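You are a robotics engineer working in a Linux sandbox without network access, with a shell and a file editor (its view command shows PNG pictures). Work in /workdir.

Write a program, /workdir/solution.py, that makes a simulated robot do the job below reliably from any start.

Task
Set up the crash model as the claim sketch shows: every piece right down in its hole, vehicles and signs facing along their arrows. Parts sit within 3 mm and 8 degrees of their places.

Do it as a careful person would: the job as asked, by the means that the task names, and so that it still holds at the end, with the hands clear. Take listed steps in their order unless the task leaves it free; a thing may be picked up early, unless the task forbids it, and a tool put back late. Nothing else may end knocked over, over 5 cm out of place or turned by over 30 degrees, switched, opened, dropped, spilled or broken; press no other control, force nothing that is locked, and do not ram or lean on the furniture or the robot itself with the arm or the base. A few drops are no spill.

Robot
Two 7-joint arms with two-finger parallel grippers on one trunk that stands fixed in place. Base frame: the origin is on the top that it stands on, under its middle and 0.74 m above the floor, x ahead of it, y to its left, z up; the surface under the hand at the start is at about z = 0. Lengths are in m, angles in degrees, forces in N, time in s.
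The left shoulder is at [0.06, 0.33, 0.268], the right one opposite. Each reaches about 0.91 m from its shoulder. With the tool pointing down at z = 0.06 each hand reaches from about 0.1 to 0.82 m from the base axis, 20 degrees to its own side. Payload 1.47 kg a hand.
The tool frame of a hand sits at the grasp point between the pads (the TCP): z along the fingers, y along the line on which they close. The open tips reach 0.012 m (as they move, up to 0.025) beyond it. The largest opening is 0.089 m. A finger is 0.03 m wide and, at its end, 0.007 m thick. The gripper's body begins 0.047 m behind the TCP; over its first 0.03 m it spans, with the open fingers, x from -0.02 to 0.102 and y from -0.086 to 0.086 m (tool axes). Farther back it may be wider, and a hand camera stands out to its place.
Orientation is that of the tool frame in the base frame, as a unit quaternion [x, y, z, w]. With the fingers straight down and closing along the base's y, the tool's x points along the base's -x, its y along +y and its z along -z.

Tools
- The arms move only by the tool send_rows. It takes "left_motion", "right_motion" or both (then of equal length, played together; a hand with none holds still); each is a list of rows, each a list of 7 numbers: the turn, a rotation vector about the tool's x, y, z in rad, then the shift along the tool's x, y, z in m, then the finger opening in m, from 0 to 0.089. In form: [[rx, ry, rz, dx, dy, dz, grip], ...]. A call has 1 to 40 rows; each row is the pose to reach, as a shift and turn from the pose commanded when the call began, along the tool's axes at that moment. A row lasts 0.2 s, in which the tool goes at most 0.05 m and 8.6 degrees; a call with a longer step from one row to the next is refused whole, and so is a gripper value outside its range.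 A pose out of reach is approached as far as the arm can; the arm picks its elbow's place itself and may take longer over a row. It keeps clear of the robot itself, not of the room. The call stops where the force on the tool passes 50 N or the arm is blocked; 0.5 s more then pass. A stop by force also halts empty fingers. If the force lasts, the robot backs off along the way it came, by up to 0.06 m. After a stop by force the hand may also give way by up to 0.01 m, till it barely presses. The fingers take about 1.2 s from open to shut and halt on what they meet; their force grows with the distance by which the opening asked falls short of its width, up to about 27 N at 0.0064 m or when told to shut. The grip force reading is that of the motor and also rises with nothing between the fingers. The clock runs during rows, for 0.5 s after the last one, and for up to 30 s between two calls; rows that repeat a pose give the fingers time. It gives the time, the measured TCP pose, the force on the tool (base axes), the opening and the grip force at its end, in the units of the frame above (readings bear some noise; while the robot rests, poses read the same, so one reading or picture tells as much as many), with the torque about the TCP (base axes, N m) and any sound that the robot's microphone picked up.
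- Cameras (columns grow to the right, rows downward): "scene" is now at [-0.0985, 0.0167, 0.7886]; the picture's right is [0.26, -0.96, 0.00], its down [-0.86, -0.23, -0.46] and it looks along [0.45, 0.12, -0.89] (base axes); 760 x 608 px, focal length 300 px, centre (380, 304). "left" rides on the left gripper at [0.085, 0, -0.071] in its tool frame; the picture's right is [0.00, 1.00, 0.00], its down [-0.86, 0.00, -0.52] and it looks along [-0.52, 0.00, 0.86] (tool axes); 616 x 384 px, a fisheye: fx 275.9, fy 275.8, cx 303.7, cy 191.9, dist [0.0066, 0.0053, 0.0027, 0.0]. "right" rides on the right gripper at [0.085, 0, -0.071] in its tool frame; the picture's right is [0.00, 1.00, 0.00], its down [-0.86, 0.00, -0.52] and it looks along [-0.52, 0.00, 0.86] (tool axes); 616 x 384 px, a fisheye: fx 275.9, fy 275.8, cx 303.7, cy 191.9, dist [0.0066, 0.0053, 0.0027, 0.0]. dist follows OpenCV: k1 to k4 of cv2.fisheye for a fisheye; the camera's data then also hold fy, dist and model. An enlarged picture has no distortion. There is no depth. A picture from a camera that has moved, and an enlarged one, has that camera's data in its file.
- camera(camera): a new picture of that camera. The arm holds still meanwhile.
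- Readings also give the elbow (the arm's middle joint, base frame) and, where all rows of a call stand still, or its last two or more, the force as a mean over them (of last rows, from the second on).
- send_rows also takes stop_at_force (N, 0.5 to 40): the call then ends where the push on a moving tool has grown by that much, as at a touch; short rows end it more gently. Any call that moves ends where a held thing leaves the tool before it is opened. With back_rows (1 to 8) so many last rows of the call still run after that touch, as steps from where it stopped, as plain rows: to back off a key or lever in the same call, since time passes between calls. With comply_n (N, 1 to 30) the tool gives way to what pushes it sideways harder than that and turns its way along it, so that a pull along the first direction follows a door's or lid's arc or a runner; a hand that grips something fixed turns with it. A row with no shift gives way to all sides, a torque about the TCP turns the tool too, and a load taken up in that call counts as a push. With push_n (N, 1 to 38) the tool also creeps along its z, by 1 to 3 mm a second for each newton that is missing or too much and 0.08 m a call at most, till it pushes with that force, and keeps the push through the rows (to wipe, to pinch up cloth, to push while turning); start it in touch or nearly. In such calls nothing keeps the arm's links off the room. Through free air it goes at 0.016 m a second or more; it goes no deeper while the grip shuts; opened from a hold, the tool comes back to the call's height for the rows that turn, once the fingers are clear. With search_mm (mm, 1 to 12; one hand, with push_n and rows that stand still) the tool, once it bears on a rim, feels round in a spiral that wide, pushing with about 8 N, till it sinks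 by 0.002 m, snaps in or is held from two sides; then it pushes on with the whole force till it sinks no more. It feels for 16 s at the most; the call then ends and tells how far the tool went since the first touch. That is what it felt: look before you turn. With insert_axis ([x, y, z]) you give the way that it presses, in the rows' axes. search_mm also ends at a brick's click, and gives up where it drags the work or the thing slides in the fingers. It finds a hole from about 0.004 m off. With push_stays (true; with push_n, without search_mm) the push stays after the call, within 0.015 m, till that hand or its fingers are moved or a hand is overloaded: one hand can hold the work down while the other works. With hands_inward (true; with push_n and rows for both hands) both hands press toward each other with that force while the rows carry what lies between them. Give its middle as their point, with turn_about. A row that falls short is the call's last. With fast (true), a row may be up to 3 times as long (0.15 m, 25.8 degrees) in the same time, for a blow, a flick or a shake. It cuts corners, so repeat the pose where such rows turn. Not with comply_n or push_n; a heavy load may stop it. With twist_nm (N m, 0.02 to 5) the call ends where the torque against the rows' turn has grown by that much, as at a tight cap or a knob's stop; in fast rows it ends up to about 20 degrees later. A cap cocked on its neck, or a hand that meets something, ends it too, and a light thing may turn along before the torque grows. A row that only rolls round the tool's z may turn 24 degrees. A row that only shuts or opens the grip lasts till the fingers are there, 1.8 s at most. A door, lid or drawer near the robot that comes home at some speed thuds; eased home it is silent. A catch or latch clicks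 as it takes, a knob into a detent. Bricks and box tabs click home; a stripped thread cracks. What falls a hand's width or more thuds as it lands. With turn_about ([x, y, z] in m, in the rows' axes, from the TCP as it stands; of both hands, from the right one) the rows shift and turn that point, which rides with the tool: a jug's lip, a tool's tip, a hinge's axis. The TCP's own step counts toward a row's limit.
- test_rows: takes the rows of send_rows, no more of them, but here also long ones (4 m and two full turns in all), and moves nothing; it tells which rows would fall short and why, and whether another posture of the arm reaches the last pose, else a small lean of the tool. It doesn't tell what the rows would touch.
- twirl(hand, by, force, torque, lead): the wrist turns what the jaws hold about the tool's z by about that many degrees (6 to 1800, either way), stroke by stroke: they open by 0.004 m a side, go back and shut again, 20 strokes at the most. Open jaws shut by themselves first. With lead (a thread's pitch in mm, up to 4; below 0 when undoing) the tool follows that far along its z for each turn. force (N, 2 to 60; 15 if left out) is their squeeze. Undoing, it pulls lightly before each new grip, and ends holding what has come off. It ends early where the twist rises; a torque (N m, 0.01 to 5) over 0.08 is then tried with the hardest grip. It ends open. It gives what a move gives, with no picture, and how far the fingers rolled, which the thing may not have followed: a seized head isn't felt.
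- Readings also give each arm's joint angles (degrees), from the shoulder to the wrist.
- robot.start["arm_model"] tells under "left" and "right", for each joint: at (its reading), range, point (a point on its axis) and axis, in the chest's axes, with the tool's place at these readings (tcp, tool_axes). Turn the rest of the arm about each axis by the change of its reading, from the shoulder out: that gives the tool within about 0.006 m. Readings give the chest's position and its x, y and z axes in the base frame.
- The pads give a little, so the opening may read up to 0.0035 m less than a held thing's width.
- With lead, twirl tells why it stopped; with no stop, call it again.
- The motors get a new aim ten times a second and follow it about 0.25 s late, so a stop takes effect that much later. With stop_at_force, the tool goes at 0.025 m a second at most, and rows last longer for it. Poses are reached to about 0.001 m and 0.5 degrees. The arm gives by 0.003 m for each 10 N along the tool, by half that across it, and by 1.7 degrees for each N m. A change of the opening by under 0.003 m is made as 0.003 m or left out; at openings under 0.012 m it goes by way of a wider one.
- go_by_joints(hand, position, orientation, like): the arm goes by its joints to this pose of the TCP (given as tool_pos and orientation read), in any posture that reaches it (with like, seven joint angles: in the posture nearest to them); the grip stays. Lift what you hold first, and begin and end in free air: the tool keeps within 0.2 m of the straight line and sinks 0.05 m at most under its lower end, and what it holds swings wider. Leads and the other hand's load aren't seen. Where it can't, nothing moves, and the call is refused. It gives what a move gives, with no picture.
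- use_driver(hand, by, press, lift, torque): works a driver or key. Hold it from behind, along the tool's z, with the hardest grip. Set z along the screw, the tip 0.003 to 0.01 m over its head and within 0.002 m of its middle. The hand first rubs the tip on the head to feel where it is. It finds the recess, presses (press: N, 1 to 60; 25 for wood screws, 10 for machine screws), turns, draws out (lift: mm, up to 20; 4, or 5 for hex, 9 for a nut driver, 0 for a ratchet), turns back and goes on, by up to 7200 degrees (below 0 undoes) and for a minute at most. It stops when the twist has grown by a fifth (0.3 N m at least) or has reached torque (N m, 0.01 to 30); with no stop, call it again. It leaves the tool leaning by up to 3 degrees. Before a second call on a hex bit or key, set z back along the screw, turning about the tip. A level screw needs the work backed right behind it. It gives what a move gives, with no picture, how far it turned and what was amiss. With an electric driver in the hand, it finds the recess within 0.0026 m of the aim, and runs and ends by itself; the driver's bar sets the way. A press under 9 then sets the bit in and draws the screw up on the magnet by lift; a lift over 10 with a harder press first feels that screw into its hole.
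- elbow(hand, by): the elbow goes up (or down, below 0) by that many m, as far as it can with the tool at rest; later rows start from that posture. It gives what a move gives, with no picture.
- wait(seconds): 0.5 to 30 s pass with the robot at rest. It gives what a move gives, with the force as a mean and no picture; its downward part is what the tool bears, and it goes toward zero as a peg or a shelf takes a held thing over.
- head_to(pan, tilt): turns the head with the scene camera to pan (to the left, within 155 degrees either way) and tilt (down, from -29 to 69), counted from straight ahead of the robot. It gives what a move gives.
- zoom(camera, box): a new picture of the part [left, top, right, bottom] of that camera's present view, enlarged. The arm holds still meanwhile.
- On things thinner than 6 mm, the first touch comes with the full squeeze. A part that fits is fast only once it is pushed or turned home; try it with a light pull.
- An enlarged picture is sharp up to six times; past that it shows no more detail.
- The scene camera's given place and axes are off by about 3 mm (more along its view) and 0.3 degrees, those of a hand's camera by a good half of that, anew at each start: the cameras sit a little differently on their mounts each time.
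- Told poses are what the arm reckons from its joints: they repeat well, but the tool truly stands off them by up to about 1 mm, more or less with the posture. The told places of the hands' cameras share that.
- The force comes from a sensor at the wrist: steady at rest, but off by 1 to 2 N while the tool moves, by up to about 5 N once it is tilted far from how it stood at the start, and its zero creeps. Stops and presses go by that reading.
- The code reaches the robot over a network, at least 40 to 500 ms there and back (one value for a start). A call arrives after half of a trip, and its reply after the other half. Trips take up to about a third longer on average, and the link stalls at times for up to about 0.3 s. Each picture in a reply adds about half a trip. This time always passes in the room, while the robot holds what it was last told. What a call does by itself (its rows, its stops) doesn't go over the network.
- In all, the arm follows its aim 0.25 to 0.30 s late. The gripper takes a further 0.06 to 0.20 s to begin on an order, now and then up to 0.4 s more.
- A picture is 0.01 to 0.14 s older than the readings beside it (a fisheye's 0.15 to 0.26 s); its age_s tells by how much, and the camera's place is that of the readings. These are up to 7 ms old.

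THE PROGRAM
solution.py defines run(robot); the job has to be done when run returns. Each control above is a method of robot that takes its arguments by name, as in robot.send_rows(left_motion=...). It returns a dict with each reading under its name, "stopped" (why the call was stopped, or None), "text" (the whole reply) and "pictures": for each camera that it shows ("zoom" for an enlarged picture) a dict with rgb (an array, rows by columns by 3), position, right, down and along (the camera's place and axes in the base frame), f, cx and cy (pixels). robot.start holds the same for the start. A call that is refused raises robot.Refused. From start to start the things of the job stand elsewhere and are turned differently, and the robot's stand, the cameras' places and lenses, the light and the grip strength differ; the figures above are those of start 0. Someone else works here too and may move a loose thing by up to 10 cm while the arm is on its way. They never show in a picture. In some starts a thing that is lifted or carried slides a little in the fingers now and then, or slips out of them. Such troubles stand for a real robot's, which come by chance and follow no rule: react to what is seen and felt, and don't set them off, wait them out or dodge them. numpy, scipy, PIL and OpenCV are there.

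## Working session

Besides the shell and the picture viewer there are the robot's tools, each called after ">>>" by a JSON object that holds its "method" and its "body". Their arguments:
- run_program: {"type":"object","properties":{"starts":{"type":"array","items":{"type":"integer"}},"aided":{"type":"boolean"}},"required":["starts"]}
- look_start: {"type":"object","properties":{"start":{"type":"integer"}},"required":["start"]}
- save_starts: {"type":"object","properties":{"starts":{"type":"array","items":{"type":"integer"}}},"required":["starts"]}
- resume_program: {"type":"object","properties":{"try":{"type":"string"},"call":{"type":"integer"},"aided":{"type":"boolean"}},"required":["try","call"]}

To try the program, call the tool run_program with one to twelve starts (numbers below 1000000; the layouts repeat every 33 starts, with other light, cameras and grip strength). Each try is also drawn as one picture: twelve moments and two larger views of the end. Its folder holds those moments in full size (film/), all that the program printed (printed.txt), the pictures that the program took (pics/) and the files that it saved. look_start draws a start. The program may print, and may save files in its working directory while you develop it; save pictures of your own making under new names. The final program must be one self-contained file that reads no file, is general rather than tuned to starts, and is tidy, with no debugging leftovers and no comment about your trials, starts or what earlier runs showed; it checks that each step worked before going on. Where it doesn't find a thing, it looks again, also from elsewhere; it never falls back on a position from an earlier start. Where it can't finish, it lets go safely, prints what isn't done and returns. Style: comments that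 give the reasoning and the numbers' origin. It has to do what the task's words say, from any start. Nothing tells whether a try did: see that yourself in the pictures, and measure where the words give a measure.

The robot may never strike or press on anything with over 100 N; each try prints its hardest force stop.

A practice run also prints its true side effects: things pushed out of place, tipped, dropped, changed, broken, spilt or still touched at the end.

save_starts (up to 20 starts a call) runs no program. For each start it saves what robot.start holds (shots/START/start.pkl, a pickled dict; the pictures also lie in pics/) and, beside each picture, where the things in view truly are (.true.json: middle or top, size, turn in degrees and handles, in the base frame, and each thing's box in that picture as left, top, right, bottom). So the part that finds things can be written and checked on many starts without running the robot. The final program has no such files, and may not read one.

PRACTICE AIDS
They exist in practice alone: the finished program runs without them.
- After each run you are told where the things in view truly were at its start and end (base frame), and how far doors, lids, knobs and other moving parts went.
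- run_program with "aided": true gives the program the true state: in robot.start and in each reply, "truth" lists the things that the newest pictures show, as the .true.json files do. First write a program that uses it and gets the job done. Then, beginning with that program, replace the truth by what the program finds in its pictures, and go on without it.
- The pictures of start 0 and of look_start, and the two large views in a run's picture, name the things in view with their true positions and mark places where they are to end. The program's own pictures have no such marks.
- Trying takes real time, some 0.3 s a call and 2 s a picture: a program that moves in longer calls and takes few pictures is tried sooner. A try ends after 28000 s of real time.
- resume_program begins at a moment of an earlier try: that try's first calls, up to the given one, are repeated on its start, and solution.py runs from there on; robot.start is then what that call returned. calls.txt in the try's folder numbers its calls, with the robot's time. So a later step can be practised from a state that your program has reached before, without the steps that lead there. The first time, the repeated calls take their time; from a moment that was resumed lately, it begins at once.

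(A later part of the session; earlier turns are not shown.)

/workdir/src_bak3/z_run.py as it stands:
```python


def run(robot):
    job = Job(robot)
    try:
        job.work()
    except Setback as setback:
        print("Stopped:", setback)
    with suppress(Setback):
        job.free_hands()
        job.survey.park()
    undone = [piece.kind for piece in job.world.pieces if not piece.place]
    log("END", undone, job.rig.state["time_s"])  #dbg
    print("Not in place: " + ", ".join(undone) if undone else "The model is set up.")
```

```bash
cd /workdir && cat src/h_plan.py
```

```text
# ---------------------------------------------------------------- planning

STANDOFF = 0.07     # from this far back the camera sees a piece whole, past the fingertips
HOVER = 0.085       # a peg carried this high over a slab clears the tallest piece on it (72 mm)
TO_TAKE, TO_LET_GO = 6 * MM, 4 * MM     # how far each pad stands off a piece
STEEPEST = 68 * DEG     # leaning more than this, the gripper's body meets the desk
ELBOW_ROOM = 0.1    # pieces nearer than this to a grip can be in the gripper's way
DOWN = np.diag([-1.0, 1, -1])
# To stand one of these up, one corner of each pad has to come close to the desk and the other to the board.
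SHORT = ("barrel", "hydrant")


class Grip:
    """Ways to hold a piece at one width with one orientation of the tool: tool poses in the piece's frame."""

    def __init__(self, poses, width, costs):
        self.poses, self.width, self.costs = poses, width, costs
        self.axes = poses[0, :3, :3]

    def turned(self, on_piece=np.eye(3), in_tool=np.eye(3)):
        return Grip(pose(on_piece) @ self.poses @ pose(in_tool), self.width, self.costs)


def pinches(kind, frame, sweep=360):
    """The grips that close along a frame's y axis, coming from so many degrees round it.

    The pads stop at the widest part between them. They hold well if they touch it at points that
    lie opposite each other, far apart, well within the pads and in line with the peg.
    """
    shape, landmark = SHAPES[kind], LANDMARKS[kind][1] * MM
    flat = shape.corners @ frame
    cells = grid(np.arange(-70, 71), (0,), np.arange(-75, 50)) * MM
    cells = cells[((cells >= flat.min(0) - MM) & (cells <= flat.max(0) + MM))[:, ::2].all(1)]
    bulge = np.array([0.1 - shape.cast((cells + side * 0.1 * Y) @ frame.T, -side * frame[:, 1])[0] for side in (1, -1)])
    cells, bulge = cells[np.isfinite(bulge).all(0)], np.float32(bulge[:, np.isfinite(bulge).all(0)])
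    fine, aside = 0.5 if kind in SHORT else 1, 37.5 if kind in VEHICLES else 17.5
    offsets = grid(np.arange(-aside, aside + 0.5, 2.5 * fine), np.arange(-5, 23 * fine, 2.5 * fine)) * MM
    grips = []
    for angle, height in product(np.arange(0, sweep, 10 * fine) * DEG, [landmark] + [landmark / 2] * (kind in SIGNS)):
        axes = frame @ turn(Y * angle)
        spots = np.float32((cells @ turn(Y * angle))[:, ::2])
        tips = np.float32(axes[2, ::2] * height + offsets)
        deep = tips[:, 1:] - spots[:, 1]
        corner = np.maximum(np.abs(spots[:, 0] - tips[:, :1]) - (PAD_WIDTH / 2 - PAD_CORNER), 0)
        inset = PAD_CORNER - np.hypot(corner, np.maximum(PAD_CORNER - deep, 0))
        stops = np.where(inset > -1.5 * MM, bulge[:, None], -1).max(2)        # a pad may land 1.5 mm off
        touch = (bulge[:, None] > stops[:, :, None] - 0.25 * MM).all(0) & (deep < PAD_LENGTH - 3 * MM)
        touch = touch * np.clip(inset / (3 * MM) - 0.33, 0, 1)
        area = touch.sum(1) + 1e-6
        middle = touch @ spots / area[:, None]
        spread = np.sqrt(np.maximum(touch @ (spots ** 2).sum(1) / area - (middle ** 2).sum(1), 0))
        contact = middle @ axes[:, ::2].T
        lever = norm(contact[:, :2]) + 0.1 * np.abs(contact[:, 2]) + 2 * MM        # side forces are about a tenth of the push
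        cost = 0.6 * lever / (spread + MM) + 12 / area + ((tips[:, 1] - middle[:, 1]) / 0.02 - 0.65) ** 2
        widths = np.round(stops.sum(0) / MM)
        usable = (area > 4) & (deep.max(1) < 0.06) & (widths < 78)        # the palm is 72 mm behind the tips
        for width in np.unique(widths[usable]):
            which = usable & (widths == width)
            tcp = np.column_stack([tips[:, 0], (stops[0] - stops[1]) / 2, tips[:, 1] - fingertip(width * MM)])
            grips.append(Grip(pose(axes, tcp[which] @ axes.T), width * MM, cost[which]))
    return grips


@lru_cache(None)
def grips_of(kind):
    if is_round(kind):        # across it, or end to end
        return pinches(kind, DOWN) + pinches(kind, turn(X * 90 * DEG) @ DOWN, sweep=1)
    turns = [0 * Z, 90 * Z, 90 * X] if kind in VEHICLES else [yaw * Z for yaw in range(0, 180, 30)]
    grips = [grip for by in turns for grip in pinches(kind, turn(by * DEG) @ DOWN)]
    return grips + [grip.turned(in_tool=HALF_TURN[:3, :3]) for grip in grips]


def grips_for(piece):
    """A piece's grips. A round one is taken from any side, one of them with the pads level."""
    grips = grips_of(piece.kind)
    if not is_round(piece.kind):
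        return grips
    axis = piece.T[:3, 2]
    level = (np.cross(Z, axis) if axis[2] < 0.95 else Y) @ piece.T[:3, :3]
    yaws = np.arctan2(level[1], level[0]) + np.arange(0, 360, 15) * DEG
    return [grip.turned(on_piece=R) for R in about(Z, yaws) for grip in grips if (piece.T[2, :3] @ R @ grip.axes)[2] < 0]


def rough_grips(piece):
    """Any ways to get level pads round a piece. It turns to them as they shut, and then is held somehow.

    That works the better the more of it comes well between them, and the less it has to turn.
    """
    shape, skin = piece.shape, piece.shape.edges[0][:, :3]
    skin = skin[::len(skin) // 600 + 1] - shape.centre
    offsets = grid(np.arange(-40, 41, 4), np.arange(-20, 31, 2.5)) * MM
    grips = []
    for yaw, lean in grid(np.arange(0, 180, 15), np.arange(-60, 61, 15)) * DEG:
        axes = piece.T[:3, :3].T @ turn(Z * yaw) @ turn(Y * lean) @ DOWN
        along, across, ahead = (skin @ axes).T
        deep = offsets[:, 1:] - ahead
        inset = np.minimum(PAD_WIDTH / 2 - np.abs(along - offsets[:, :1]), deep)
        met, held = inset > -2 * MM, (inset > 4 * MM) & (deep < PAD_LENGTH)
        stops, holds = (np.array([np.where(part, side * across, -1).max(1) for side in (1, -1)]) for part in (met, held))
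        usable = (held.mean(1) > 0.1) & (holds.sum(0) > 0.7 * stops.sum(0)) & (deep.max(1) < 0.06) & (stops.sum(0) < 0.075)
        widths = np.ceil(stops.sum(0) / (3 * MM)) * 3 * MM
        for width in np.unique(widths[usable]):
            which = usable & (widths == width)
            tcp = np.column_stack([offsets[:, 0], (stops[0] - stops[1]) / 2, offsets[:, 1] - fingertip(width)])[which]
            grips.append(Grip(pose(axes, shape.centre + tcp @ axes.T), width, width / 0.015 - 2 * np.log(held[which].mean(1))))
    return grips + [grip.turned(in_tool=HALF_TURN[:3, :3]) for grip in grips]


def lean_cost(axes):
    lean = np.arccos(np.clip(-axes[..., 2, 2], -1, 1))
    return np.where(lean < STEEPEST, (lean / (45 * DEG)) ** 2, np.inf)


def crowding(obstacles, tools, opening, fine=False):
    """A cost for each tool pose that grows as the gripper nears something; endless under 1.2 mm."""
    points, margins = gripper_balls(round(opening / MM), fine)
    room = clearance(obstacles, carry(tools, points), margins, 15 * MM)
    return np.where(room > 1.2 * MM, 6 * MM / np.maximum(room, MM) - 0.4, np.inf)


def passage(obstacles, tool, width, play):
    """Crowding on the ways to and from a grip: open along the fingers, and shut straight up."""
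    return max(crowding(obstacles, backed(tool, np.arange(0, STANDOFF, 0.023)), width + 2 * play, True).max(),
               crowding(obstacles, shifted(tool, np.array([[0], [0.02], [0.045]]) * Z), width, True).max())


class Plan:
    """An arm, its grip on a piece (the tool's pose in the piece's frame) and the place to put it."""

    def __init__(self, arm, piece, grip, width, place, cost, rough=False):
        self.arm, self.piece, self.grip, self.width, self.place, self.cost = arm, piece, grip, width, place, cost
        self.rough = rough


class Planner:
    def __init__(self, rig):
        self.rig, self.world = rig, rig.world

    def home(self, piece, anyhow=False):
        """The best move of a piece to its own place or to a stopover on the way there, or None.

        Three stopovers get any piece upright. More are only made where they lead home, or `anyhow`.
        """
        search, own = Search(self.rig, piece), self.own_places(piece)
        plan, anyhow = search.best(own), anyhow or search.holder
        if plan or not (own or anyhow):
            return plan
        return self.stopover(search, [self.spare_holes(piece), *self.flat_places(piece)], anyhow or piece.moves < 3)

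    def away(self, piece, spots):
        """A move that gets a piece clear of some spots, or None."""
        choices = [[place for place in places if norm(place.T[:3, 3] - spots).min() > ELBOW_ROOM]
                   for places in (self.spare_holes(piece), *self.flat_places(piece))]
        return self.stopover(Search(self.rig, piece), choices)

    def down(self, piece):
        """A move that lays a held piece down, or None."""
        return self.stopover(Search(self.rig, piece), self.flat_places(piece))

    def haul(self, piece):
        """A move out of a tight spot in a rough grip, which only allows setting the piece down as it was; or None."""
        return Search(self.rig, piece, rough=True).best(self.free_spots(piece, piece.T[:3, :3]), good_enough=8)

    def is_hemmed_in(self, piece):
        return not self.world.ground().seated(piece.T) and self.down(piece) is None

    def stopover(self, search, choices, anyhow=True):
        """A move to one of the first places from which the next move gets the piece home, or `anyhow` just to the first."""
        first = None
        for places in choices:
            for _ in range(20):
                plan = search.best(places, good_enough=6)
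                if plan is None:
                    break
                if self.leads_home(plan):
                    return plan
                first = first or plan
                places = [place for place in places if place is not plan.place]
        return first if anyhow else None

    def leads_home(self, plan):
        piece, now = plan.piece, plan.piece.T
        piece.T = plan.place.T
        onward = Search(self.rig, piece, afresh=True).best(self.own_places(piece), good_enough=12)
        piece.T = now
        return onward is not None

    def own_places(self, piece):
        """The places of its kind that no loose piece is in the way of."""
        return [turned for place in self.world.free_places(piece.kind) for turned in place.headings(is_round(piece.kind))
                if self.room_at(piece, place.T, loose_only=True) > 3 * MM]

    def spare_holes(self, piece):
        holes = [Place(slab, T) for slab in self.world.slabs() for T in holes_of(slab)]
        holes = [hole for hole in holes if all(norm((hole.T - place.T)[:3, 3]) > 0.03 for place in self.world.places)]
        holes = sorted(holes, key=lambda hole: -self.spot_merit(piece, hole.T[:3, 3]))[:4]
        return [place for hole in holes for place in hole.headings(True) if self.room_at(piece, place.T) > 6 * MM]

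    def flat_places(self, piece):
        return [self.free_spots(piece, R) for R in self.better_postures(piece)]

    def better_postures(self, piece):
        """Rotations to rest a piece in, on the way to upright; last, the one that it is in.

        The bus is too long to be held by its ends. From its side it gets to its wheels by way of its flat rear.
        """
        R = piece.T[:3, :3]
        if piece.kind in ("bus", "van") and R[2, 0] < 0.8 and R[2, 2] < 0.7:
            yield turn(Y * -90 * DEG)
        if R[2, 2] < -0.5:        # upside down; a round piece is tipped over the line on which it is held
            across = next((arm.held[1, :3] for arm in self.rig.arms.values() if arm.load is piece and is_round(piece.kind)), Y)
            yield from about(X if piece.kind in VEHICLES else across, np.array([90, -90]) * DEG)
        rests = postures(piece.kind, False)
        yield R if is_round(piece.kind) and abs(R[2, 2]) < 0.5 else rests[np.argmax(rests[:, 2] @ R[2])]

    def room_at(self, piece, T, loose_only=False):
        """How near a piece would come to the others when it is lowered into that pose."""
        others = [other for other in self.world.pieces if other is not piece and not (loose_only and other.place)]
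        skin = carry(T, np.vstack([piece.shape.corners, piece.shape.edges[0][::5, :3]]))
        return clearance(self.world.blocks(others), skin + np.array([0, 0.02, 0.04])[:, None, None] * Z).min()

    def spot_merit(self, piece, points):
        """A good spot to put something down for a moment has room round it and is in easy reach."""
        tall = self.world.blocks([self.world.sketch, self.world.leaflet, *self.world.pieces], piece) + TRUNK_BLOCKS
        return clearance(tall, points[..., None, :] + 0.03 * Z, enough=0.15) - 0.1 * norm(points - (0.3, 0, 0))

    def free_spots(self, piece, R):
        """Places on level ground for a piece in that posture. Its top is not to point away from the robot."""
        ground, shape = self.world.ground(), piece.shape
        points = grid(np.arange(0.12, 0.48, 0.02), self.world.middle + np.arange(-0.52, 0.53, 0.02), (0,))
        around = ground.height(points[:, None] + (shape.radius + 0.02) * about(Z, np.arange(12) * 30 * DEG)[:, 0])
        points = (points + around[:, :1] * Z)[np.ptp(around, axis=1) == 0]
        merit, places = self.spot_merit(piece, points), []
        for _ in range(4):
            point = points[np.argmax(merit)]
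            merit[norm(points - point) < 0.09] = -np.inf
            for rotation in about(Z, np.arange(0, 360, 30) * DEG) @ R:
                T = pose(rotation, point - rotation @ shape.centre * (1, 1, 0) - Z * (shape.corners @ rotation[2]).min())
                if rotation[0, 2] < 0.3 and self.room_at(piece, T) > 0.01:
                    places.append(Place(None, T))
        return places


class Search:
    """Finds the cheapest grip, arm and place for a piece. The dear checks are only made where they could matter."""

    def __init__(self, rig, piece, afresh=False, rough=False):
        holder = next((arm for arm in rig.arms.values() if arm.load is piece and not afresh), None)
        if holder:
            grips = [Grip(inverse(holder.held)[None], holder.gap, np.zeros(1))]
        else:
            grips = rough_grips(piece) if rough else grips_for(piece)
        self.piece, self.rough = piece, rough
        self.holder, self.arms = holder, [holder] if holder else list(rig.arms.values())
        self.obstacles = rig.world.obstacles([piece]) + TRUNK_BLOCKS
        axes = np.array([grip.axes for grip in grips])
        first = np.array([grip.costs.min() for grip in grips])
        self.extra = np.zeros(len(grips))
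        if not holder:
            self.extra += lean_cost(piece.T[:3, :3] @ axes) + self.sight_cost(axes)
            # What has failed is not tried again in just the same way.
            self.extra += 0.5 * min(piece.failures, 3) * np.sin(5 * (piece.T[:3, :3] @ axes)[:, :, 0].sum(1) + 2 * piece.failures) ** 2
        keep = np.isfinite(self.extra)
        self.grips = [grip for grip, kept in zip(grips, keep) if kept]
        self.axes, self.first, self.extra = axes[keep], first[keep], self.extra[keep]
        self.taking, self.reaching = lru_cache(None)(self.taking), lru_cache(None)(self.reaching)

    def sight_cost(self, axes):
        """The camera has to be well off the axis of a slim piece to see its peg, which tells how a round one is turned."""
        if self.piece.kind in VEHICLES:
            return 0
        sight = axes @ unit(Z * 0.04 - CAMERA[:3, 3])
        return (np.maximum((45 if self.piece.kind in SIGNS else 55) * DEG - np.arccos(-sight[:, 2]), 0) / (15 * DEG)) ** 2

    def taking(self, g):
        grip = self.grips[g]
        if self.holder:
            return grip.costs
        tools = self.piece.T @ grip.poses
        return np.where(off_limits(tools), np.inf, grip.costs + crowding(self.obstacles, tools, grip.width + 2 * TO_TAKE))

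    def reaching(self, arm, g):
        """The cost of an arm's posture at a grip, and of the way there."""
        if self.holder:
            return 0.0
        grip = self.grips[g]
        tool = self.piece.T @ grip.poses[np.argmin(self.taking(g))]
        detour = 0.7 * (not arm.other.parked) + 1.5 * (not are_near(arm.aim, backed(tool, STANDOFF)))
        return self.posture_cost(arm, tool, backed(tool, STANDOFF)) + detour

    def posture_cost(self, arm, *tools):
        cost = 0.0
        for tool in tools:
            cost = max(cost, 0.5 * arm.posture(tool, self.obstacles)[1]) if np.isfinite(cost) else cost
        return cost

    def best(self, places, good_enough=0.0):
        best = Plan(None, None, None, None, None, np.inf)
        if not places or not self.grips:
            return None
        known = self.extra + lean_cost(np.array([place.T[:3, :3] for place in places])[:, None] @ self.axes)
        hope = known + self.first
        for p, g in zip(*np.unravel_index(np.argsort(hope, None), hope.shape)):
            if not max(hope[p, g], good_enough) < best.cost:
                break
            grip, place, costs = self.grips[g], places[p], known[p, g] + self.taking(g)
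            open_ = np.flatnonzero(costs < best.cost)
            if not len(open_) or min(self.reaching(arm, g) for arm in self.arms) + costs.min() >= best.cost:
                continue
            # A peg that is let go a little early drops the rest of the way.
            puts = shifted(place.T, Z * 3 * MM * (self.piece.kind in SHORT and place.slab is not None)) @ grip.poses
            costs = costs[open_] + crowding(self.obstacles, puts[open_], grip.width + 2 * TO_LET_GO)
            for k in open_[np.argsort(costs)][:3 * (costs.min() < best.cost)]:
                put = puts[k]
                cost = known[p, g] + grip.costs[k] + passage(self.obstacles, put, grip.width, TO_LET_GO)
                if not self.holder and cost < best.cost:
                    cost += passage(self.obstacles, self.piece.T @ grip.poses[k], grip.width, TO_TAKE)
                for arm in self.arms:
                    total = cost + self.reaching(arm, g)
                    if total < best.cost:
                        total += self.posture_cost(arm, put, shifted(put, Z * HOVER), backed(put, STANDOFF))
                    if total < best.cost:
                        best = Plan(arm, self.piece, grip.poses[k], grip.width, place, total, self.rough)
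                if np.isfinite(cost):
                    break
        return best if best.arm else None
```

```bash
cd /workdir && cat src/g_arm.py
```

```text
# ---------------------------------------------------------------- moving and looking

class Setback(Exception):
    """A step didn't work; the job goes on from what is known now."""


class NoWay(Setback):
    """An arm can't get to a pose; it stands in free air."""


class Rig:
    """The robot: its latest readings, its two arms and its cameras."""

    def __init__(self, robot, world):
        self.robot, self.world, self.state = robot, world, dict(robot.start)
        self.arms = {hand: Arm(self, hand) for hand in SIDES}
        self.gains = {camera: np.ones(3) for camera in ("scene", *SIDES)}
        self.lenses, self.scene_error = dict(robot.start["pictures"]), np.zeros(3)
        self.at_rest = True

    def call(self, control, **arguments):
        try:
            reply = getattr(self.robot, control)(**arguments)
        except self.robot.Refused as refusal:
            raise Setback(f"{control} was refused: {refusal}") from refusal
        self.state.update(reply)
        for arm in self.arms.values():
            if arm.load:
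                arm.hold(arm.load, arm.held)
        if reply.get("stopped"):  #dbg
            log("  stopped:", control, reply["stopped"])  #dbg
        return reply

    def rest(self):
        """Lets the arms come to rest. They trail their aim, and a picture is up to 0.26 s older than its readings."""
        if not self.at_rest:
            self.call("wait", seconds=0.5)
            self.at_rest = True
            for arm in self.arms.values():
                arm.take_bearings()

    def turn_head(self, pan):
        self.call("head_to", pan=pan, tilt=62)
        self.lenses["scene"] = self.call("camera", camera="scene")["pictures"]["scene"]

    def look(self, camera, point, focal):
        """A picture about a point, enlarged to that focal length (px), with all known things expected in it."""
        self.rest()
        lens = self.lenses[camera]
        size = np.array(lens["rgb"].shape[1::-1])
        if camera == "scene":
            local = carry(inverse(camera_pose(lens)), point)
            offset = local[:2] / local[2]
        else:
            local = carry(inverse(self.arms[camera].tool @ CAMERA), point)
            offset = unit(local[:2]) * np.arctan2(norm(local[:2]), local[2])        # a fisheye maps angles
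        half = size / 2 * min(lens["f"] / focal, 1)
        middle = np.clip(lens["f"] * offset + (lens["cx"], lens["cy"]), half, size - half)
        box_ = [int(edge) for edge in (*(middle - half), *(middle + half))]
        picture = self.call("zoom", camera=camera, box=box_)["pictures"]["zoom"]
        error = self.scene_error if camera == "scene" else self.arms[camera].tool[:3, :3] @ self.arms[camera].camera_error
        view = View(picture, shifted(camera_pose(picture), error), self.gains[camera])
        view.name = camera
        view.body = [(TRUNK, pose())] + [part for arm in self.arms.values() for part in arm.parts(camera)]
        self.expect(view)
        keep(self, view, picture)  #dbg
        return view

    def expect(self, view, *but):
        """Readies a view for measuring some things: all the others are expected."""
        view.expect(view.body + [(thing.shape, thing.T) for thing in self.world.known(but)])
        return view


def camera_pose(picture):
    axes = np.column_stack([picture["right"], picture["down"], picture["along"]])
    return pose(Rotation.from_matrix(axes).as_matrix(), picture["position"])


def between(A, B, shares):
    """Poses on the straight way from A to B."""
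    shares = np.asarray(shares, float)[:, None]
    return pose(A[:3, :3] @ turn(shares * turn_of(A[:3, :3].T @ B[:3, :3])), A[:3, 3] + shares * (B[:3, 3] - A[:3, 3]))


def are_near(A, B, scale=1.0):
    return norm(A[:3, 3] - B[:3, 3]) < 0.03 * scale and angle_between(A, B) < 17 * DEG * scale


def backed(T, distance):
    """A tool pose drawn back along its fingers."""
    return shifted(T, -np.asarray(distance)[..., None] * T[..., :3, 2])


# As test_rows tells, the robot keeps the gripper out of these zones round the pedestals, and reckons it wide open.
PEDESTAL_ZONES = [Block(pose(position=(0.062, shoulder(hand)[1], 0)), (0.084, 0.073, 0.17), 0.073) for hand in SIDES]


def off_limits(tools):
    points, margins = gripper_balls(round(FULLY_OPEN / MM), False)
    return clearance(PEDESTAL_ZONES, carry(tools, points), -margins, 0.01) < 0


class Arm:
    def __init__(self, rig, hand):
        self.rig, self.hand = rig, hand
        self.aim, self.grip = self.tool, FULLY_OPEN     # what was last commanded
        self.camera_error = np.zeros(3)
        self.load, self.held = None, None               # the piece in the fingers, and its pose in the tool
        self.ruled_out = []                             # tool poses that this arm has failed to reach
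        # The robot keeps its links well clear of the shoulders and the other upper arm, and no row leads behind the mast.
        self.keep_out = [Block(pose(position=shoulder(hand)), (0.1, 0.1, 0.095), 0.1),
                         Block(pose(position=shoulder(hand) * (1, -1, 1) + 0.1 * Z), (0.135, 0.135, 0.195), 0.135),
                         Block(pose(position=-0.58 * X), (0.5, 0.2, 1))]

    @property
    def tool(self):
        state = self.rig.state
        return pose(Rotation.from_quat(state[f"{self.hand}_orientation"]).as_matrix(), state[f"{self.hand}_tool_pos"])

    @property
    def joints(self):
        return np.radians(self.rig.state[f"{self.hand}_joint angles"])

    @property
    def gap(self):
        return self.rig.state[f"{self.hand}_finger_gap"]

    @property
    def other(self):
        return next(arm for arm in self.rig.arms.values() if arm is not self)

    def hold(self, piece, held):
        self.load, self.held, piece.T = piece, held, self.tool @ held

    def parts(self, camera):
        """What of this arm can show in a camera's picture."""
        gripper = gripper_shape(round(self.gap / MM), camera != self.hand), self.tool
        return [gripper] if camera == self.hand else [gripper, (arm_shape(forward(self.hand, self.joints)[1]), pose())]

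    def robot_blocks(self):
        """The rest of the robot, as obstacles."""
        tool, balls = forward(self.other.hand, self.other.joints)
        links = [rod(balls[a], balls[b], LINK_RADII[a]) for a, b in ((0, 2), (3, 4), (4, 9), (10, 11), (11, 14))]
        return TRUNK_BLOCKS + links + [Block(tool @ pose(position=(0.025, 0, -0.06)), (0.08, 0.087, 0.085))]

    def posture(self, T, obstacles):
        """The most comfortable joint angles for a tool pose, and their cost; None if it can't be had.

        Postures with the elbow up and the wrist unflipped can all be reached from each other by rows.
        """
        q = arm_postures(self.hand, T)
        q = q[(np.abs(q[:, 2]) < 75 * DEG) & (q[:, 3] < 170 * DEG) & (np.abs(q[:, 4]) < 115 * DEG)]
        if not len(q) or off_limits(T) or any(are_near(T, failed) for failed in self.ruled_out):
            return None, np.inf
        links = forward(self.hand, q)[1][:, BEYOND_ELBOW]
        room = clearance(obstacles + self.keep_out, links, LINK_RADII[BEYOND_ELBOW], 0.06)
        slack = np.minimum(q - JOINT_LOW, JOINT_HIGH - q)
        cost = (q[:, 2] / 0.8) ** 2 + (q[:, 4] / 1.8) ** 2 + np.exp(-slack / (12 * DEG)) @ (2, 2, 2, 2, 2, 2, 6)
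        cost += 2 * np.exp(-(q[:, 3] - 40 * DEG) / (12 * DEG))        # a stretched arm gives and can't follow
        cost += np.where(room > 8 * MM, 0.03 / np.maximum(room, MM) - 0.5, np.inf)
        return (q[np.argmin(cost)], cost.min()) if np.isfinite(cost.min()) else (None, np.inf)

    def rows(self, poses):
        steps = inverse(self.aim) @ np.array(poses)
        turns = turn_of(steps[:, :3, :3])
        for k in range(1, len(turns)):        # past half a turn, a rotation vector must not flip round
            options = turns[k] + np.array([[0], [-2 * np.pi], [2 * np.pi]]) * unit(turns[k])
            turns[k] = options[np.argmin(norm(options - turns[k - 1]))]
        return {f"{self.hand}_motion": np.column_stack([turns, steps[:, :3, 3], np.full(len(steps), self.grip)]).tolist()}

    def send(self, poses, grip=None, **options):
        """Goes through these poses, a row for each; tells whether the last one was reached."""
        self.grip = self.grip if grip is None else float(np.clip(grip, 0, FULLY_OPEN))
        reply = self.rig.call("send_rows", **self.rows(poses), **options)
        self.rig.at_rest = False
        miss, twist = norm((self.tool - poses[-1])[:3, 3]), angle_between(self.tool, poses[-1])
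        arrived = not reply["stopped"] and miss < 7 * MM and twist < 3 * DEG        # it may still trail by some mm
        self.aim = poses[-1] if arrived else self.tool
        if not arrived and "push_n" not in options:  #dbg
            log("  missed by %.1f mm %.1f deg" % (miss / MM, twist / DEG), np.degrees(self.joints).round())  #dbg
        return arrived

    def take_bearings(self):
        """Rows count from the commanded pose, which a resting tool misses by about 0.4 mm at random.

        Meeting the reading part way averages that out; a larger gap means that the command was lost track of.
        """
        close = norm((self.tool - self.aim)[:3, 3]) < 1.2 * MM and angle_between(self.tool, self.aim) < DEG
        if not close:  #dbg
            log("  bearings", self.hand, (self.tool - self.aim)[:3, 3] / MM, "%.1f deg" % (angle_between(self.tool, self.aim) / DEG))  #dbg
        self.aim = between(self.aim, self.tool, [0.4 if close else 1])[0]

    def line(self, T, grip=None, step=0.04, **options):
        count = max(norm(T[:3, 3] - self.aim[:3, 3]) / step, angle_between(self.aim, T) / (8 * DEG))
        count = int(np.clip(np.ceil(count), 1, 40))
        return self.send(between(self.aim, T, np.arange(1, count + 1) / count), grip, **options)

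    def fingers(self, opening):
        self.send([self.aim], opening)

    def route(self, q_from, q_to):
        """Tool poses along the straight way in joint space, raised where things are in the way; or None."""
        count = int(np.abs(q_to - q_from).max() / (3 * DEG)) + 3
        tools, balls = forward(self.hand, np.linspace(q_from, q_to, count))
        points, room = gripper_balls(round(self.grip / MM), False)
        if self.load:
            points = np.vstack([points, carry(self.held, self.load.shape.corners)])
            room = np.pad(room, (0, len(points) - len(room)))
        points = np.concatenate([carry(tools, points), balls[:, -5:]], 1)
        room = np.concatenate([room, LINK_RADII[-5:]])
        things, lift = self.rig.world.obstacles([self.load]), np.zeros(count)
        if not self.load:        # an empty hand also keeps over anything that has been moved unseen
            things.append(Block(pose(), (2, 2, 0.085)))
        tight = np.arange(count)
        while len(tight):        # 25 mm is more than the arm cuts off a corner at these speeds
            tight = tight[clearance(things, points[tight] + lift[tight, None, None] * Z, room) < 25 * MM]
            lift[tight] += 0.01
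            if lift.max() > 0.35:
                return None
        way = np.concatenate([[0], np.cumsum(norm(np.diff(tools[:, :3, 3], axis=0)))])
        lift = (lift - np.maximum(np.abs(way - way[:, None]) - 0.03, 0)).max(1)
        raised = np.concatenate([points, balls[:, BEYOND_ELBOW][:, :-5]], 1) + lift[:, None, None] * Z
        room = clearance(self.robot_blocks(), raised, np.concatenate([room, LINK_RADII[BEYOND_ELBOW][:-5]]))
        if room.min() < min(room[0] - 3 * MM, room[-1] - 3 * MM, 0.015):
            return None
        return shifted(tools, lift[:, None] * Z)

    def routes(self, q):
        """Ways to a posture: straight, by way of the arm folded up, or by way of its parking pose."""
        yield self.route(self.joints, q)
        middle = (self.joints + q) / 2 * [1, 0, 0, 0, 0, 0, 1]
        folded = [middle + np.radians([lean, 0, 0, 115, 0, 65, 0]) for lean in (0, 25, -25, 50, -50, 80, -80)]
        for halfway in (*folded, self.parking_posture):
            legs = self.route(self.joints, halfway), self.route(halfway, q)
            if legs[0] is not None and legs[1] is not None:
                yield np.concatenate(legs)

    def in_rows(self, way):
        """Thins closely spaced poses out to rows as long as allowed (0.05 m, 8.6 degrees)."""
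        dense = [self.aim]
        for T in way:
            count = int(max(norm(T[:3, 3] - dense[-1][:3, 3]) / 0.008, angle_between(T, dense[-1]) / (1.5 * DEG))) + 1
            dense += list(between(dense[-1], T, np.arange(1, count + 1) / count))
        rows = [dense[0]]
        for before, T in zip(dense, dense[1:]):
            if norm(T[:3, 3] - rows[-1][:3, 3]) > 0.045 or angle_between(T, rows[-1]) > 7.8 * DEG:
                rows.append(before)
        return np.array(rows[1:] + [dense[-1]])

    def can_follow(self, way, then=()):
        """Asks the robot whether it would get through a way, and through some poses after it."""
        sparse = way[np.linspace(len(way) - 1, 0, min(len(way), 40 - len(then))).astype(int)[::-1]]
        try:
            text = self.rig.call("test_rows", **self.rows([*sparse, *then]))["text"]
        except Setback:        # too long to be tested, and so to be a good way
            return False
        if "fall short" in text:  #dbg
            log("  test of", len(sparse), "+", len(then), re.sub(r"(\d+, )+", "..", text)[:200])  #dbg
        return "fall short" not in text

    def follow(self, way):
        for part in np.array_split(way, (len(way) - 1) // 21 + 1):        # 21 rows turn by less than half a turn
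            within_a_row = norm((part[0] - self.aim)[:3, 3]) < 0.049 and angle_between(part[0], self.aim) < 8.5 * DEG
            if not ((within_a_row or self.line(part[0])) and self.send(part)):
                return False
        return True

    def travel(self, T, grip=None, then=()):
        """Goes to a tool pose in free air, such that the poses `then` can be reached from there."""
        self.grip = self.grip if grip is None else min(grip, FULLY_OPEN)
        obstacles = self.rig.world.obstacles([self.load]) + self.robot_blocks()
        q, _ = self.posture(T, obstacles)
        for attempt in range(2 * (q is not None)):
            ways = islice((self.in_rows([*way, T]) for way in self.routes(q) if way is not None), 3)
            way = next((way for way in ways if self.can_follow(way, then)), None)
            arrived = way is not None and self.follow(way)
            self.check_load()
            if arrived:
                log("  posture off", np.degrees(self.joints - q).round(), "links %.0f mm" % (clearance(obstacles, forward(self.hand, self.joints)[1][BEYOND_ELBOW], LINK_RADII[BEYOND_ELBOW], 0.1) / MM))  #dbg
                return
            if attempt == 0 and not self.unwind(obstacles) and way is None:
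                break
        self.ruled_out += [T] * (T is not self.parking_pose)
        raise NoWay("the arm can't get there")

    def unwind(self, obstacles):
        """Where rows have led the arm into an awkward posture, it rises and takes a comfortable one; tells if it did."""
        q, _ = self.posture(self.tool, obstacles)
        if q is not None and np.abs(q - self.joints).max() < 35 * DEG:
            return False
        self.line(shifted(self.tool, Z * np.clip(0.25 - self.tool[2, 3], 0, 0.12)), stop_at_force=10)
        for T in between(self.tool, self.parking_pose, (0, 0.3, 0.6, 1)):
            q, _ = self.posture(T, obstacles)
            if q is not None:
                with suppress(Setback):
                    self.rig.call("go_by_joints", hand=self.hand, position=T[:3, 3].tolist(),
                                  orientation=Rotation.from_matrix(T[:3, :3]).as_quat().tolist(), like=np.degrees(q).tolist())
                    self.aim, self.rig.at_rest = self.tool, False
                    log("  unwound", np.degrees(self.joints).round())  #dbg
                    return True
        return False

    def check_load(self):
        """Shut fingers that have met tell that the piece has slipped out."""
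        if self.load:
            self.rig.rest()
            if self.gap < 2 * MM:
                piece, self.load = self.load, None
                piece.lose()
                raise Setback(f"the {piece.kind} slipped out")

    @cached_property
    def parking_pose(self):
        """High up and to its own side with the upper arm upright, where it hides little and is out of the other arm's way."""
        side = SIDES[self.hand]
        return pose(turn(Z * side * 35 * DEG) @ np.diag([1, -1, -1]), (0.4, 0.55 * side, 0.46))

    @cached_property
    def parking_posture(self):
        return self.posture(self.parking_pose, [])[0]

    @property
    def parked(self):
        return norm(self.tool[:3, 3] - self.parking_pose[:3, 3]) < 0.02

    def park(self):
        if not self.parked:
            self.travel(self.parking_pose)
```

```bash
cd /workdir && cat src/j_job.py src/z_run.py
```

```text
# ---------------------------------------------------------------- doing the job

TROUBLES = Setback, ValueError      # numpy raises the latter where a picture leaves nothing to fit or to choose from
MOST_TRIES = 12     # moves and failures, for each piece
PUSH = 8            # N: enough to slide a peg down its chamfer, too little to move a piece in the fingers
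GIVE = 0.4 * MM     # how far the arm and its motors yield to each N
# Where to try a peg that misses its hole: along the camera's sight, which is least sure, and across.
# The chamfer finds the hole from 1.5 mm off.
TRIALS = np.array([(0, 0), (2, 0), (-2, 0), (4, 0), (-4, 0), (0, 2), (0, -2)]) * MM


class Job:
    def __init__(self, robot):
        self.world = World()
        self.rig = Rig(robot, self.world)
        self.survey, self.planner = Survey(self.rig), Planner(self.rig)

    def work(self):
        self.survey.take_stock()
        for _ in range(4):
            while self.move_next():
                pass
            log("REVIEW t=%.0f" % self.rig.state["time_s"])  #dbg
            with suppress(*TROUBLES):
                self.survey.review()
            if all(piece.place for piece in self.world.pieces):
                return
            for arm in self.rig.arms.values():        # from the parking pose, and with more room, they may be reached
                arm.ruled_out.clear()

    def options(self):
        """Pieces, each with a way to plan its move, in the order of preference.

        The leaflet's steps are taken in order. Where a step's pieces are hemmed in, their neighbours are
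        set aside or they are hauled out; only if that doesn't help does a later step come first.
        """
        waiting = [piece for piece in self.world.pieces
                   if piece.T is not None and not piece.place and piece.moves + piece.failures < MOST_TRIES]
        for step in STEPS:
            due = [piece for piece in waiting if piece.kind in step]
            yield from ((piece, self.planner.home) for piece in due)
            if due:
                spots = np.array([piece.centre for piece in due]
                                 + [place.T[:3, 3] for piece in due for place in self.world.free_places(piece.kind)])
                distances = {piece: norm(piece.centre - spots).min() for piece in waiting if piece not in due}
                yield from ((piece, partial(self.planner.away, spots=spots)) for piece in sorted(distances, key=distances.get)
                            if distances[piece] < ELBOW_ROOM and piece.moves + piece.failures < 2)
                yield from ((piece, self.planner.haul) for piece in due if self.planner.is_hemmed_in(piece))
        yield from ((piece, partial(self.planner.home, anyhow=True)) for piece in waiting)

    def move_next(self):
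        """Makes the first move that can be planned; tells whether there was one."""
        for piece, choose in self.options():
            try:
                plan = choose(piece)
                if plan is None:
                    log("no plan for", piece.kind)  #dbg
                    continue
                log("MOVE", describe(plan), "t=%.0f" % self.rig.state["time_s"])  #dbg
                plan = self.approach(plan, choose)
                if plan:
                    self.pick(plan)
                    self.put(plan.arm, choose)
            except TROUBLES as setback:
                log("SETBACK", repr(setback), "" if isinstance(setback, Setback) else __import__("traceback").format_exc())  #dbg
                piece.failures += 1
                self.free_hands()
                with suppress(*TROUBLES):
                    self.survey.complete()
            return True
        return False

    def free_hands(self):
        """Lays down what a hand still holds: on a free spot if it can, else straight below."""
        for arm in self.rig.arms.values():
            if arm.load:
                with suppress(*TROUBLES):
                    self.put(arm, self.planner.down)
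            if arm.load:
                piece = arm.load
                arm.line(shifted(arm.aim, -Z * piece.centre[2]), step=0.01, stop_at_force=3)
                self.let_go(arm)
                piece.lose()

    def approach(self, plan, choose):
        """Looks at the piece from just before the grip, till the plan holds for what is seen there.

        Gives that plan, or None if the piece turns out to be in its place.
        """
        piece = plan.piece
        for attempt in range(8):
            arm, tool = plan.arm, piece.T @ plan.grip
            try:
                arm.other.park()
                arm.travel(backed(tool, STANDOFF), plan.width + 2 * TO_TAKE, then=[tool, shifted(tool, Z * 0.045)])
            except NoWay:
                log("  no way")  #dbg
                arm = None
            else:
                view = self.survey.close_up(arm, piece)
                self.survey.refit_slabs(view)
                if not self.survey.examine(piece, view):
                    self.survey.give_up_on(piece)
                    raise Setback(f"the {piece.kind} is not where it was")
                compare(self.rig, piece)  #dbg
                if piece.place:
                    return None
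                if not piece.measured and piece.failures < 2:
                    raise Setback(f"the {piece.kind} has to be seen from another side")
                if attempt > 1 and are_near(tool, piece.T @ plan.grip, 0.12):        # each look may favour the other plan
                    return plan
            plan = choose(piece)
            if plan is None:
                break
            log("  replan", describe(plan))  #dbg
            if plan.arm is arm and are_near(arm.aim, backed(piece.T @ plan.grip, STANDOFF)):
                return plan
        raise Setback(f"there is no grip on the {piece.kind}")

    def pick(self, plan):
        arm, piece = plan.arm, plan.piece
        tool, opening = piece.T @ plan.grip, plan.width + 2 * TO_TAKE
        seated = self.world.ground().seated(piece.T)
        arm.line(backed(tool, STANDOFF - 0.015), opening)
        arrived = arm.line(tool, stop_at_force=6) or norm((arm.tool - tool)[:3, 3]) < 2.5 * MM
        if arrived:
            arm.fingers(0)
        log("  gripped", arrived, "gap %.1f of %.1f" % (arm.gap / MM, plan.width / MM), "off", (arm.tool - tool)[:3, 3] / MM)  #dbg
        if not arrived or arm.gap < 2 * MM or (abs(arm.gap - plan.width) > 3.5 * MM and not plan.rough):
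            arm.fingers(opening)
            arm.line(backed(tool, STANDOFF), step=0.02)
            raise Setback(f"the {piece.kind} didn't come between the pads")
        piece.moves, piece.measured = piece.moves + 1, piece.measured and not plan.rough
        # The pads centre the piece between them; along them it stays where it was.
        arm.hold(piece, shifted(inverse(plan.grip), (inverse(arm.tool) @ tool)[:3, 3] * (1, 0, 1)))
        if not arm.line(shifted(arm.aim, Z * 0.015), stop_at_force=12):
            self.ease_out(arm)
        arm.line(shifted(arm.aim, Z * 0.03), step=0.02)
        arm.check_load()
        view = self.survey.close_up(arm, piece, 0.015)
        # It rested on known ground a moment ago, so its height in the fingers is what is known best.
        yaws = np.arange(0, 90, 15) * DEG if is_round(piece.kind) and not seated else [0]
        self.measure_load(arm, view, (1.2 * MM, 0.4 * MM, 0.5 * MM), yaws)

    def ease_out(self, arm):
        """Draws a peg straight up out of a hole, giving way sideways so that the slab isn't dragged."""
        arm.check_load()
        arm.line(shifted(arm.aim, Z * 0.014), step=0.003, comply_n=1)
        arm.aim = arm.tool

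    def measure_load(self, arm, view, spread=(0.6 * MM, 0.4 * MM, 2 * MM), yaws=()):
        """Measures how the piece sits in the fingers; tells whether it has slid much.

        `spread` is the doubt along the pads, across them and in height: by default, that of sliding down.
        `yaws` are turns about its axis to try for a round piece, which only its peg gives away.
        """
        piece, before = arm.load, arm.tool @ arm.held
        self.rig.expect(view, piece)
        across = arm.tool[:3, 1]
        along = unit(np.cross(across, Z))
        axes, reaches = np.column_stack([along, across, np.cross(along, across)]), view.reaches(piece.centre, 2, 1.2, 0.6, 0.4)

        def fit(T, spread, pitch):
            prior = stiffness(spread, (DEG, pitch, DEG), axes)
            if is_round(piece.kind):        # it can roll between the pads, and tip over the line where they touch
                prior[3:, 3:] = stiffness(1, (pitch, pitch, (8 if len(yaws) else 1) * DEG), T[:3, :3])[3:, 3:]
            return fit_edges(piece.shape, T, view, prior, reaches)

        starts = [before @ pose(turn(Z * yaw)) for yaw in (yaws if len(yaws) else [0])]
        fits = [fit(T, spread, 2 * DEG) for T in starts]
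        T, share = max(fits, key=lambda fitted: fitted[1])
        if len(yaws) > 1:  #dbg
            log("    yaws", ["%.0f:%.2f" % (turn_of((inverse(before) @ f[0])[:3, :3])[2] / DEG % 90, f[1]) for f in fits])  #dbg
        if share < 0.68:
            slides = grid(np.arange(-12, 13, 2) * MM, (0,), np.arange(-20, 9, 2) * MM, (0,), np.arange(-30, 31, 6) * DEG, (0,))
            poses = nudged(T, slides @ np.kron(np.eye(2), axes.T), arm.tool[:3, 3])
            scores = view.colour_score(piece.shape, poses, round(view.reaches(piece.centre, 0.7)[0]))
            scores -= 0.1 * scores.max() * (norm(slides[:, :3] / (0.01, 1, 0.02)) + np.abs(slides[:, 4]) / (30 * DEG))
            best = max((fit(poses[k], (2 * MM, 0.5 * MM, 3 * MM), 5 * DEG) for k in np.argsort(-scores)[:40:5]), key=lambda fitted: fitted[1])
            log("    searched: %.2f -> %.2f" % (share, best[1]))  #dbg
            if best[1] > max(share + 0.1, 0.75):
                T, share = best
        log("  in hand: share %.2f moved" % share, (T - before)[:3, 3] @ axes / MM, turn_of(T[:3, :3] @ before[:3, :3].T) @ axes / DEG)  #dbg
        arm.hold(piece, inverse(arm.tool) @ T)
        compare(self.rig, piece)  #dbg
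        return norm((T - before)[:3, 3]) > 3 * MM or norm((T - before)[:3, 2]) > 5 * DEG

    def put(self, arm, choose):
        """Carries the held piece to the place that `choose` plans for it, leaves it there and checks that."""
        piece = arm.load
        place = self.carry_over(arm, choose)
        if place.slab:
            self.insert(arm, place)
        else:
            arm.line(shifted(place.T, Z * 0.03) @ inverse(arm.held), step=0.02)
            arm.line(shifted(place.T, Z * 0.008) @ inverse(arm.held), stop_at_force=5)
            arm.line(shifted(place.T, Z * -0.003) @ inverse(arm.held), step=0.002, stop_at_force=3)
        arm.check_load()
        self.let_go(arm)
        view = self.rig.look(arm.hand, piece.centre, 750)
        self.survey.refit_slabs(view)
        if not (place.slab and self.survey.accept(piece, place, view)) and not self.survey.examine(piece, view):
            self.survey.give_up_on(piece)
            raise Setback(f"the {piece.kind} didn't stay")
        compare(self.rig, piece)  #dbg

    def carry_over(self, arm, choose):
        """Carries the held piece over a place, till the plan holds for what is seen there; gives that place."""
        piece, checked = arm.load, False
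        for _ in range(8):
            plan = choose(piece)
            if plan is None:
                break
            log("  put", describe(plan))  #dbg
            place, tool = plan.place, plan.place.T @ plan.grip
            try:
                arm.other.park()
                arm.travel(shifted(tool, Z * HOVER), then=[tool, backed(tool, STANDOFF)])
            except NoWay:
                log("  no way")  #dbg
                continue
            view = self.rig.look(arm.hand, (piece.centre + place.T[:3, 3]) / 2, 450)
            slid = self.measure_load(arm, view)
            if place.slab and not self.survey.refit(place.slab, view, 8 * MM) and not checked:
                self.survey.check_furnishings()        # it has been moved, or glare hides its print
                checked = True
            elif not slid:
                return place
        raise Setback(f"there is no place for the {piece.kind}")

    def insert(self, arm, place):
        """Pushes the peg into its hole, giving way sideways. How deep it goes tells whether it is in."""
        piece, sense = arm.load, 1

        def over(height, offset=0 * Z):
            return shifted(place.T, offset + Z * (PEG_LENGTH + height)) @ inverse(arm.held)

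        arm.line(over(0.05), step=0.03)
        for trial, (along, across) in enumerate(TRIALS):
            if not arm.line(over(12 * MM), stop_at_force=6):
                break
            arm.check_load()
            view = self.rig.look(arm.hand, piece.T[:3, 3], 650)
            self.measure_load(arm, view)
            if not self.survey.refit(place.slab, view, 3 * MM) and trial > 2:        # from so low, glare may hide its print
                break
            sight = unit((piece.T[:3, 3] - view.origin) * (1, 1, 0))
            arm.line(over(3 * MM, sense * along * sight + across * np.cross(Z, sight)), stop_at_force=5)
            left = self.push(arm, place, PUSH, rock=trial > 0 and is_round(piece.kind))
            if 3.5 * MM < left < 8.3 * MM:        # the chamfer is in, but the peg binds
                left = self.push(arm, place, 1.25 * PUSH, rock=True)
            if left < -3 * MM:        # deeper than it can go: it has slid in the fingers, in the hole or beside it
                if self.survey.sits_in(piece, place, self.rig.look(arm.hand, place.T[:3, 3], 650)):
                    return
                arm.hold(piece, inverse(arm.tool) @ shifted(piece.T, Z * (PEG_LENGTH - left)))
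            elif left < 6 * MM:        # so far in, it can't fall out, and it drops home once it is let go
                return
            if trial == 0:        # a peg that lands late is nearer to the camera than it seemed, so it fell short
                sense = 1 if left < PEG_LENGTH else -1
            self.ease_out(arm)
        arm.line(shifted(arm.aim, Z * 0.04), step=0.02)
        raise Setback(f"the {piece.kind} won't go in")

    def push(self, arm, place, force, rock):
        """Pushes straight down, perhaps rocking about the peg, then eases off; gives the depth still to go."""
        piece = arm.load
        twists = np.array([0] * 6 + [2, 4, 6, 8, 4, 0, -2, -4, -6, -8, -4, 0, 0] if rock else [0] * 10) * DEG
        before = piece.T  #dbg
        poses = nudged(arm.aim, twists[:, None] * [0, 0, 0, 0, 0, 1 if is_round(piece.kind) else 0.4], piece.T[:3, 3])
        arm.send(poses, push_n=force, comply_n=1, insert_axis=(-arm.aim[2, :3]).tolist())
        left, pressed = (piece.T - place.T)[2, 3], arm.tool
        log("  pushed: left %.1f" % (left / MM), "drift", (piece.T - before)[:3, 3] / MM, turn_of(piece.T[:3, :3] @ before[:3, :3].T) / DEG, "force", self.rig.state[arm.hand + "_contact_force"])  #dbg
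        arm.aim = shifted(pressed, -Z * force * GIVE)
        arm.line(pressed)
        log("    eased", (arm.tool - pressed)[:3, 3] / MM, self.rig.state[arm.hand + "_contact_force"])  #dbg
        arm.check_load()
        return left

    def let_go(self, arm):
        arm.load = None
        arm.fingers(arm.gap + 2 * TO_LET_GO)
        arm.line(backed(arm.aim, STANDOFF), step=0.02)


def run(robot):
    job = Job(robot)
    try:
        job.work()
    except TROUBLES as setback:
        print("Stopped:", setback)
    with suppress(*TROUBLES):
        job.free_hands()
        job.survey.park()
    undone = [piece.kind for piece in job.world.pieces if not piece.place]
    log("END", undone, job.rig.state["time_s"])  #dbg
    print("Not in place: " + ", ".join(undone) if undone else "The model is set up.")
```

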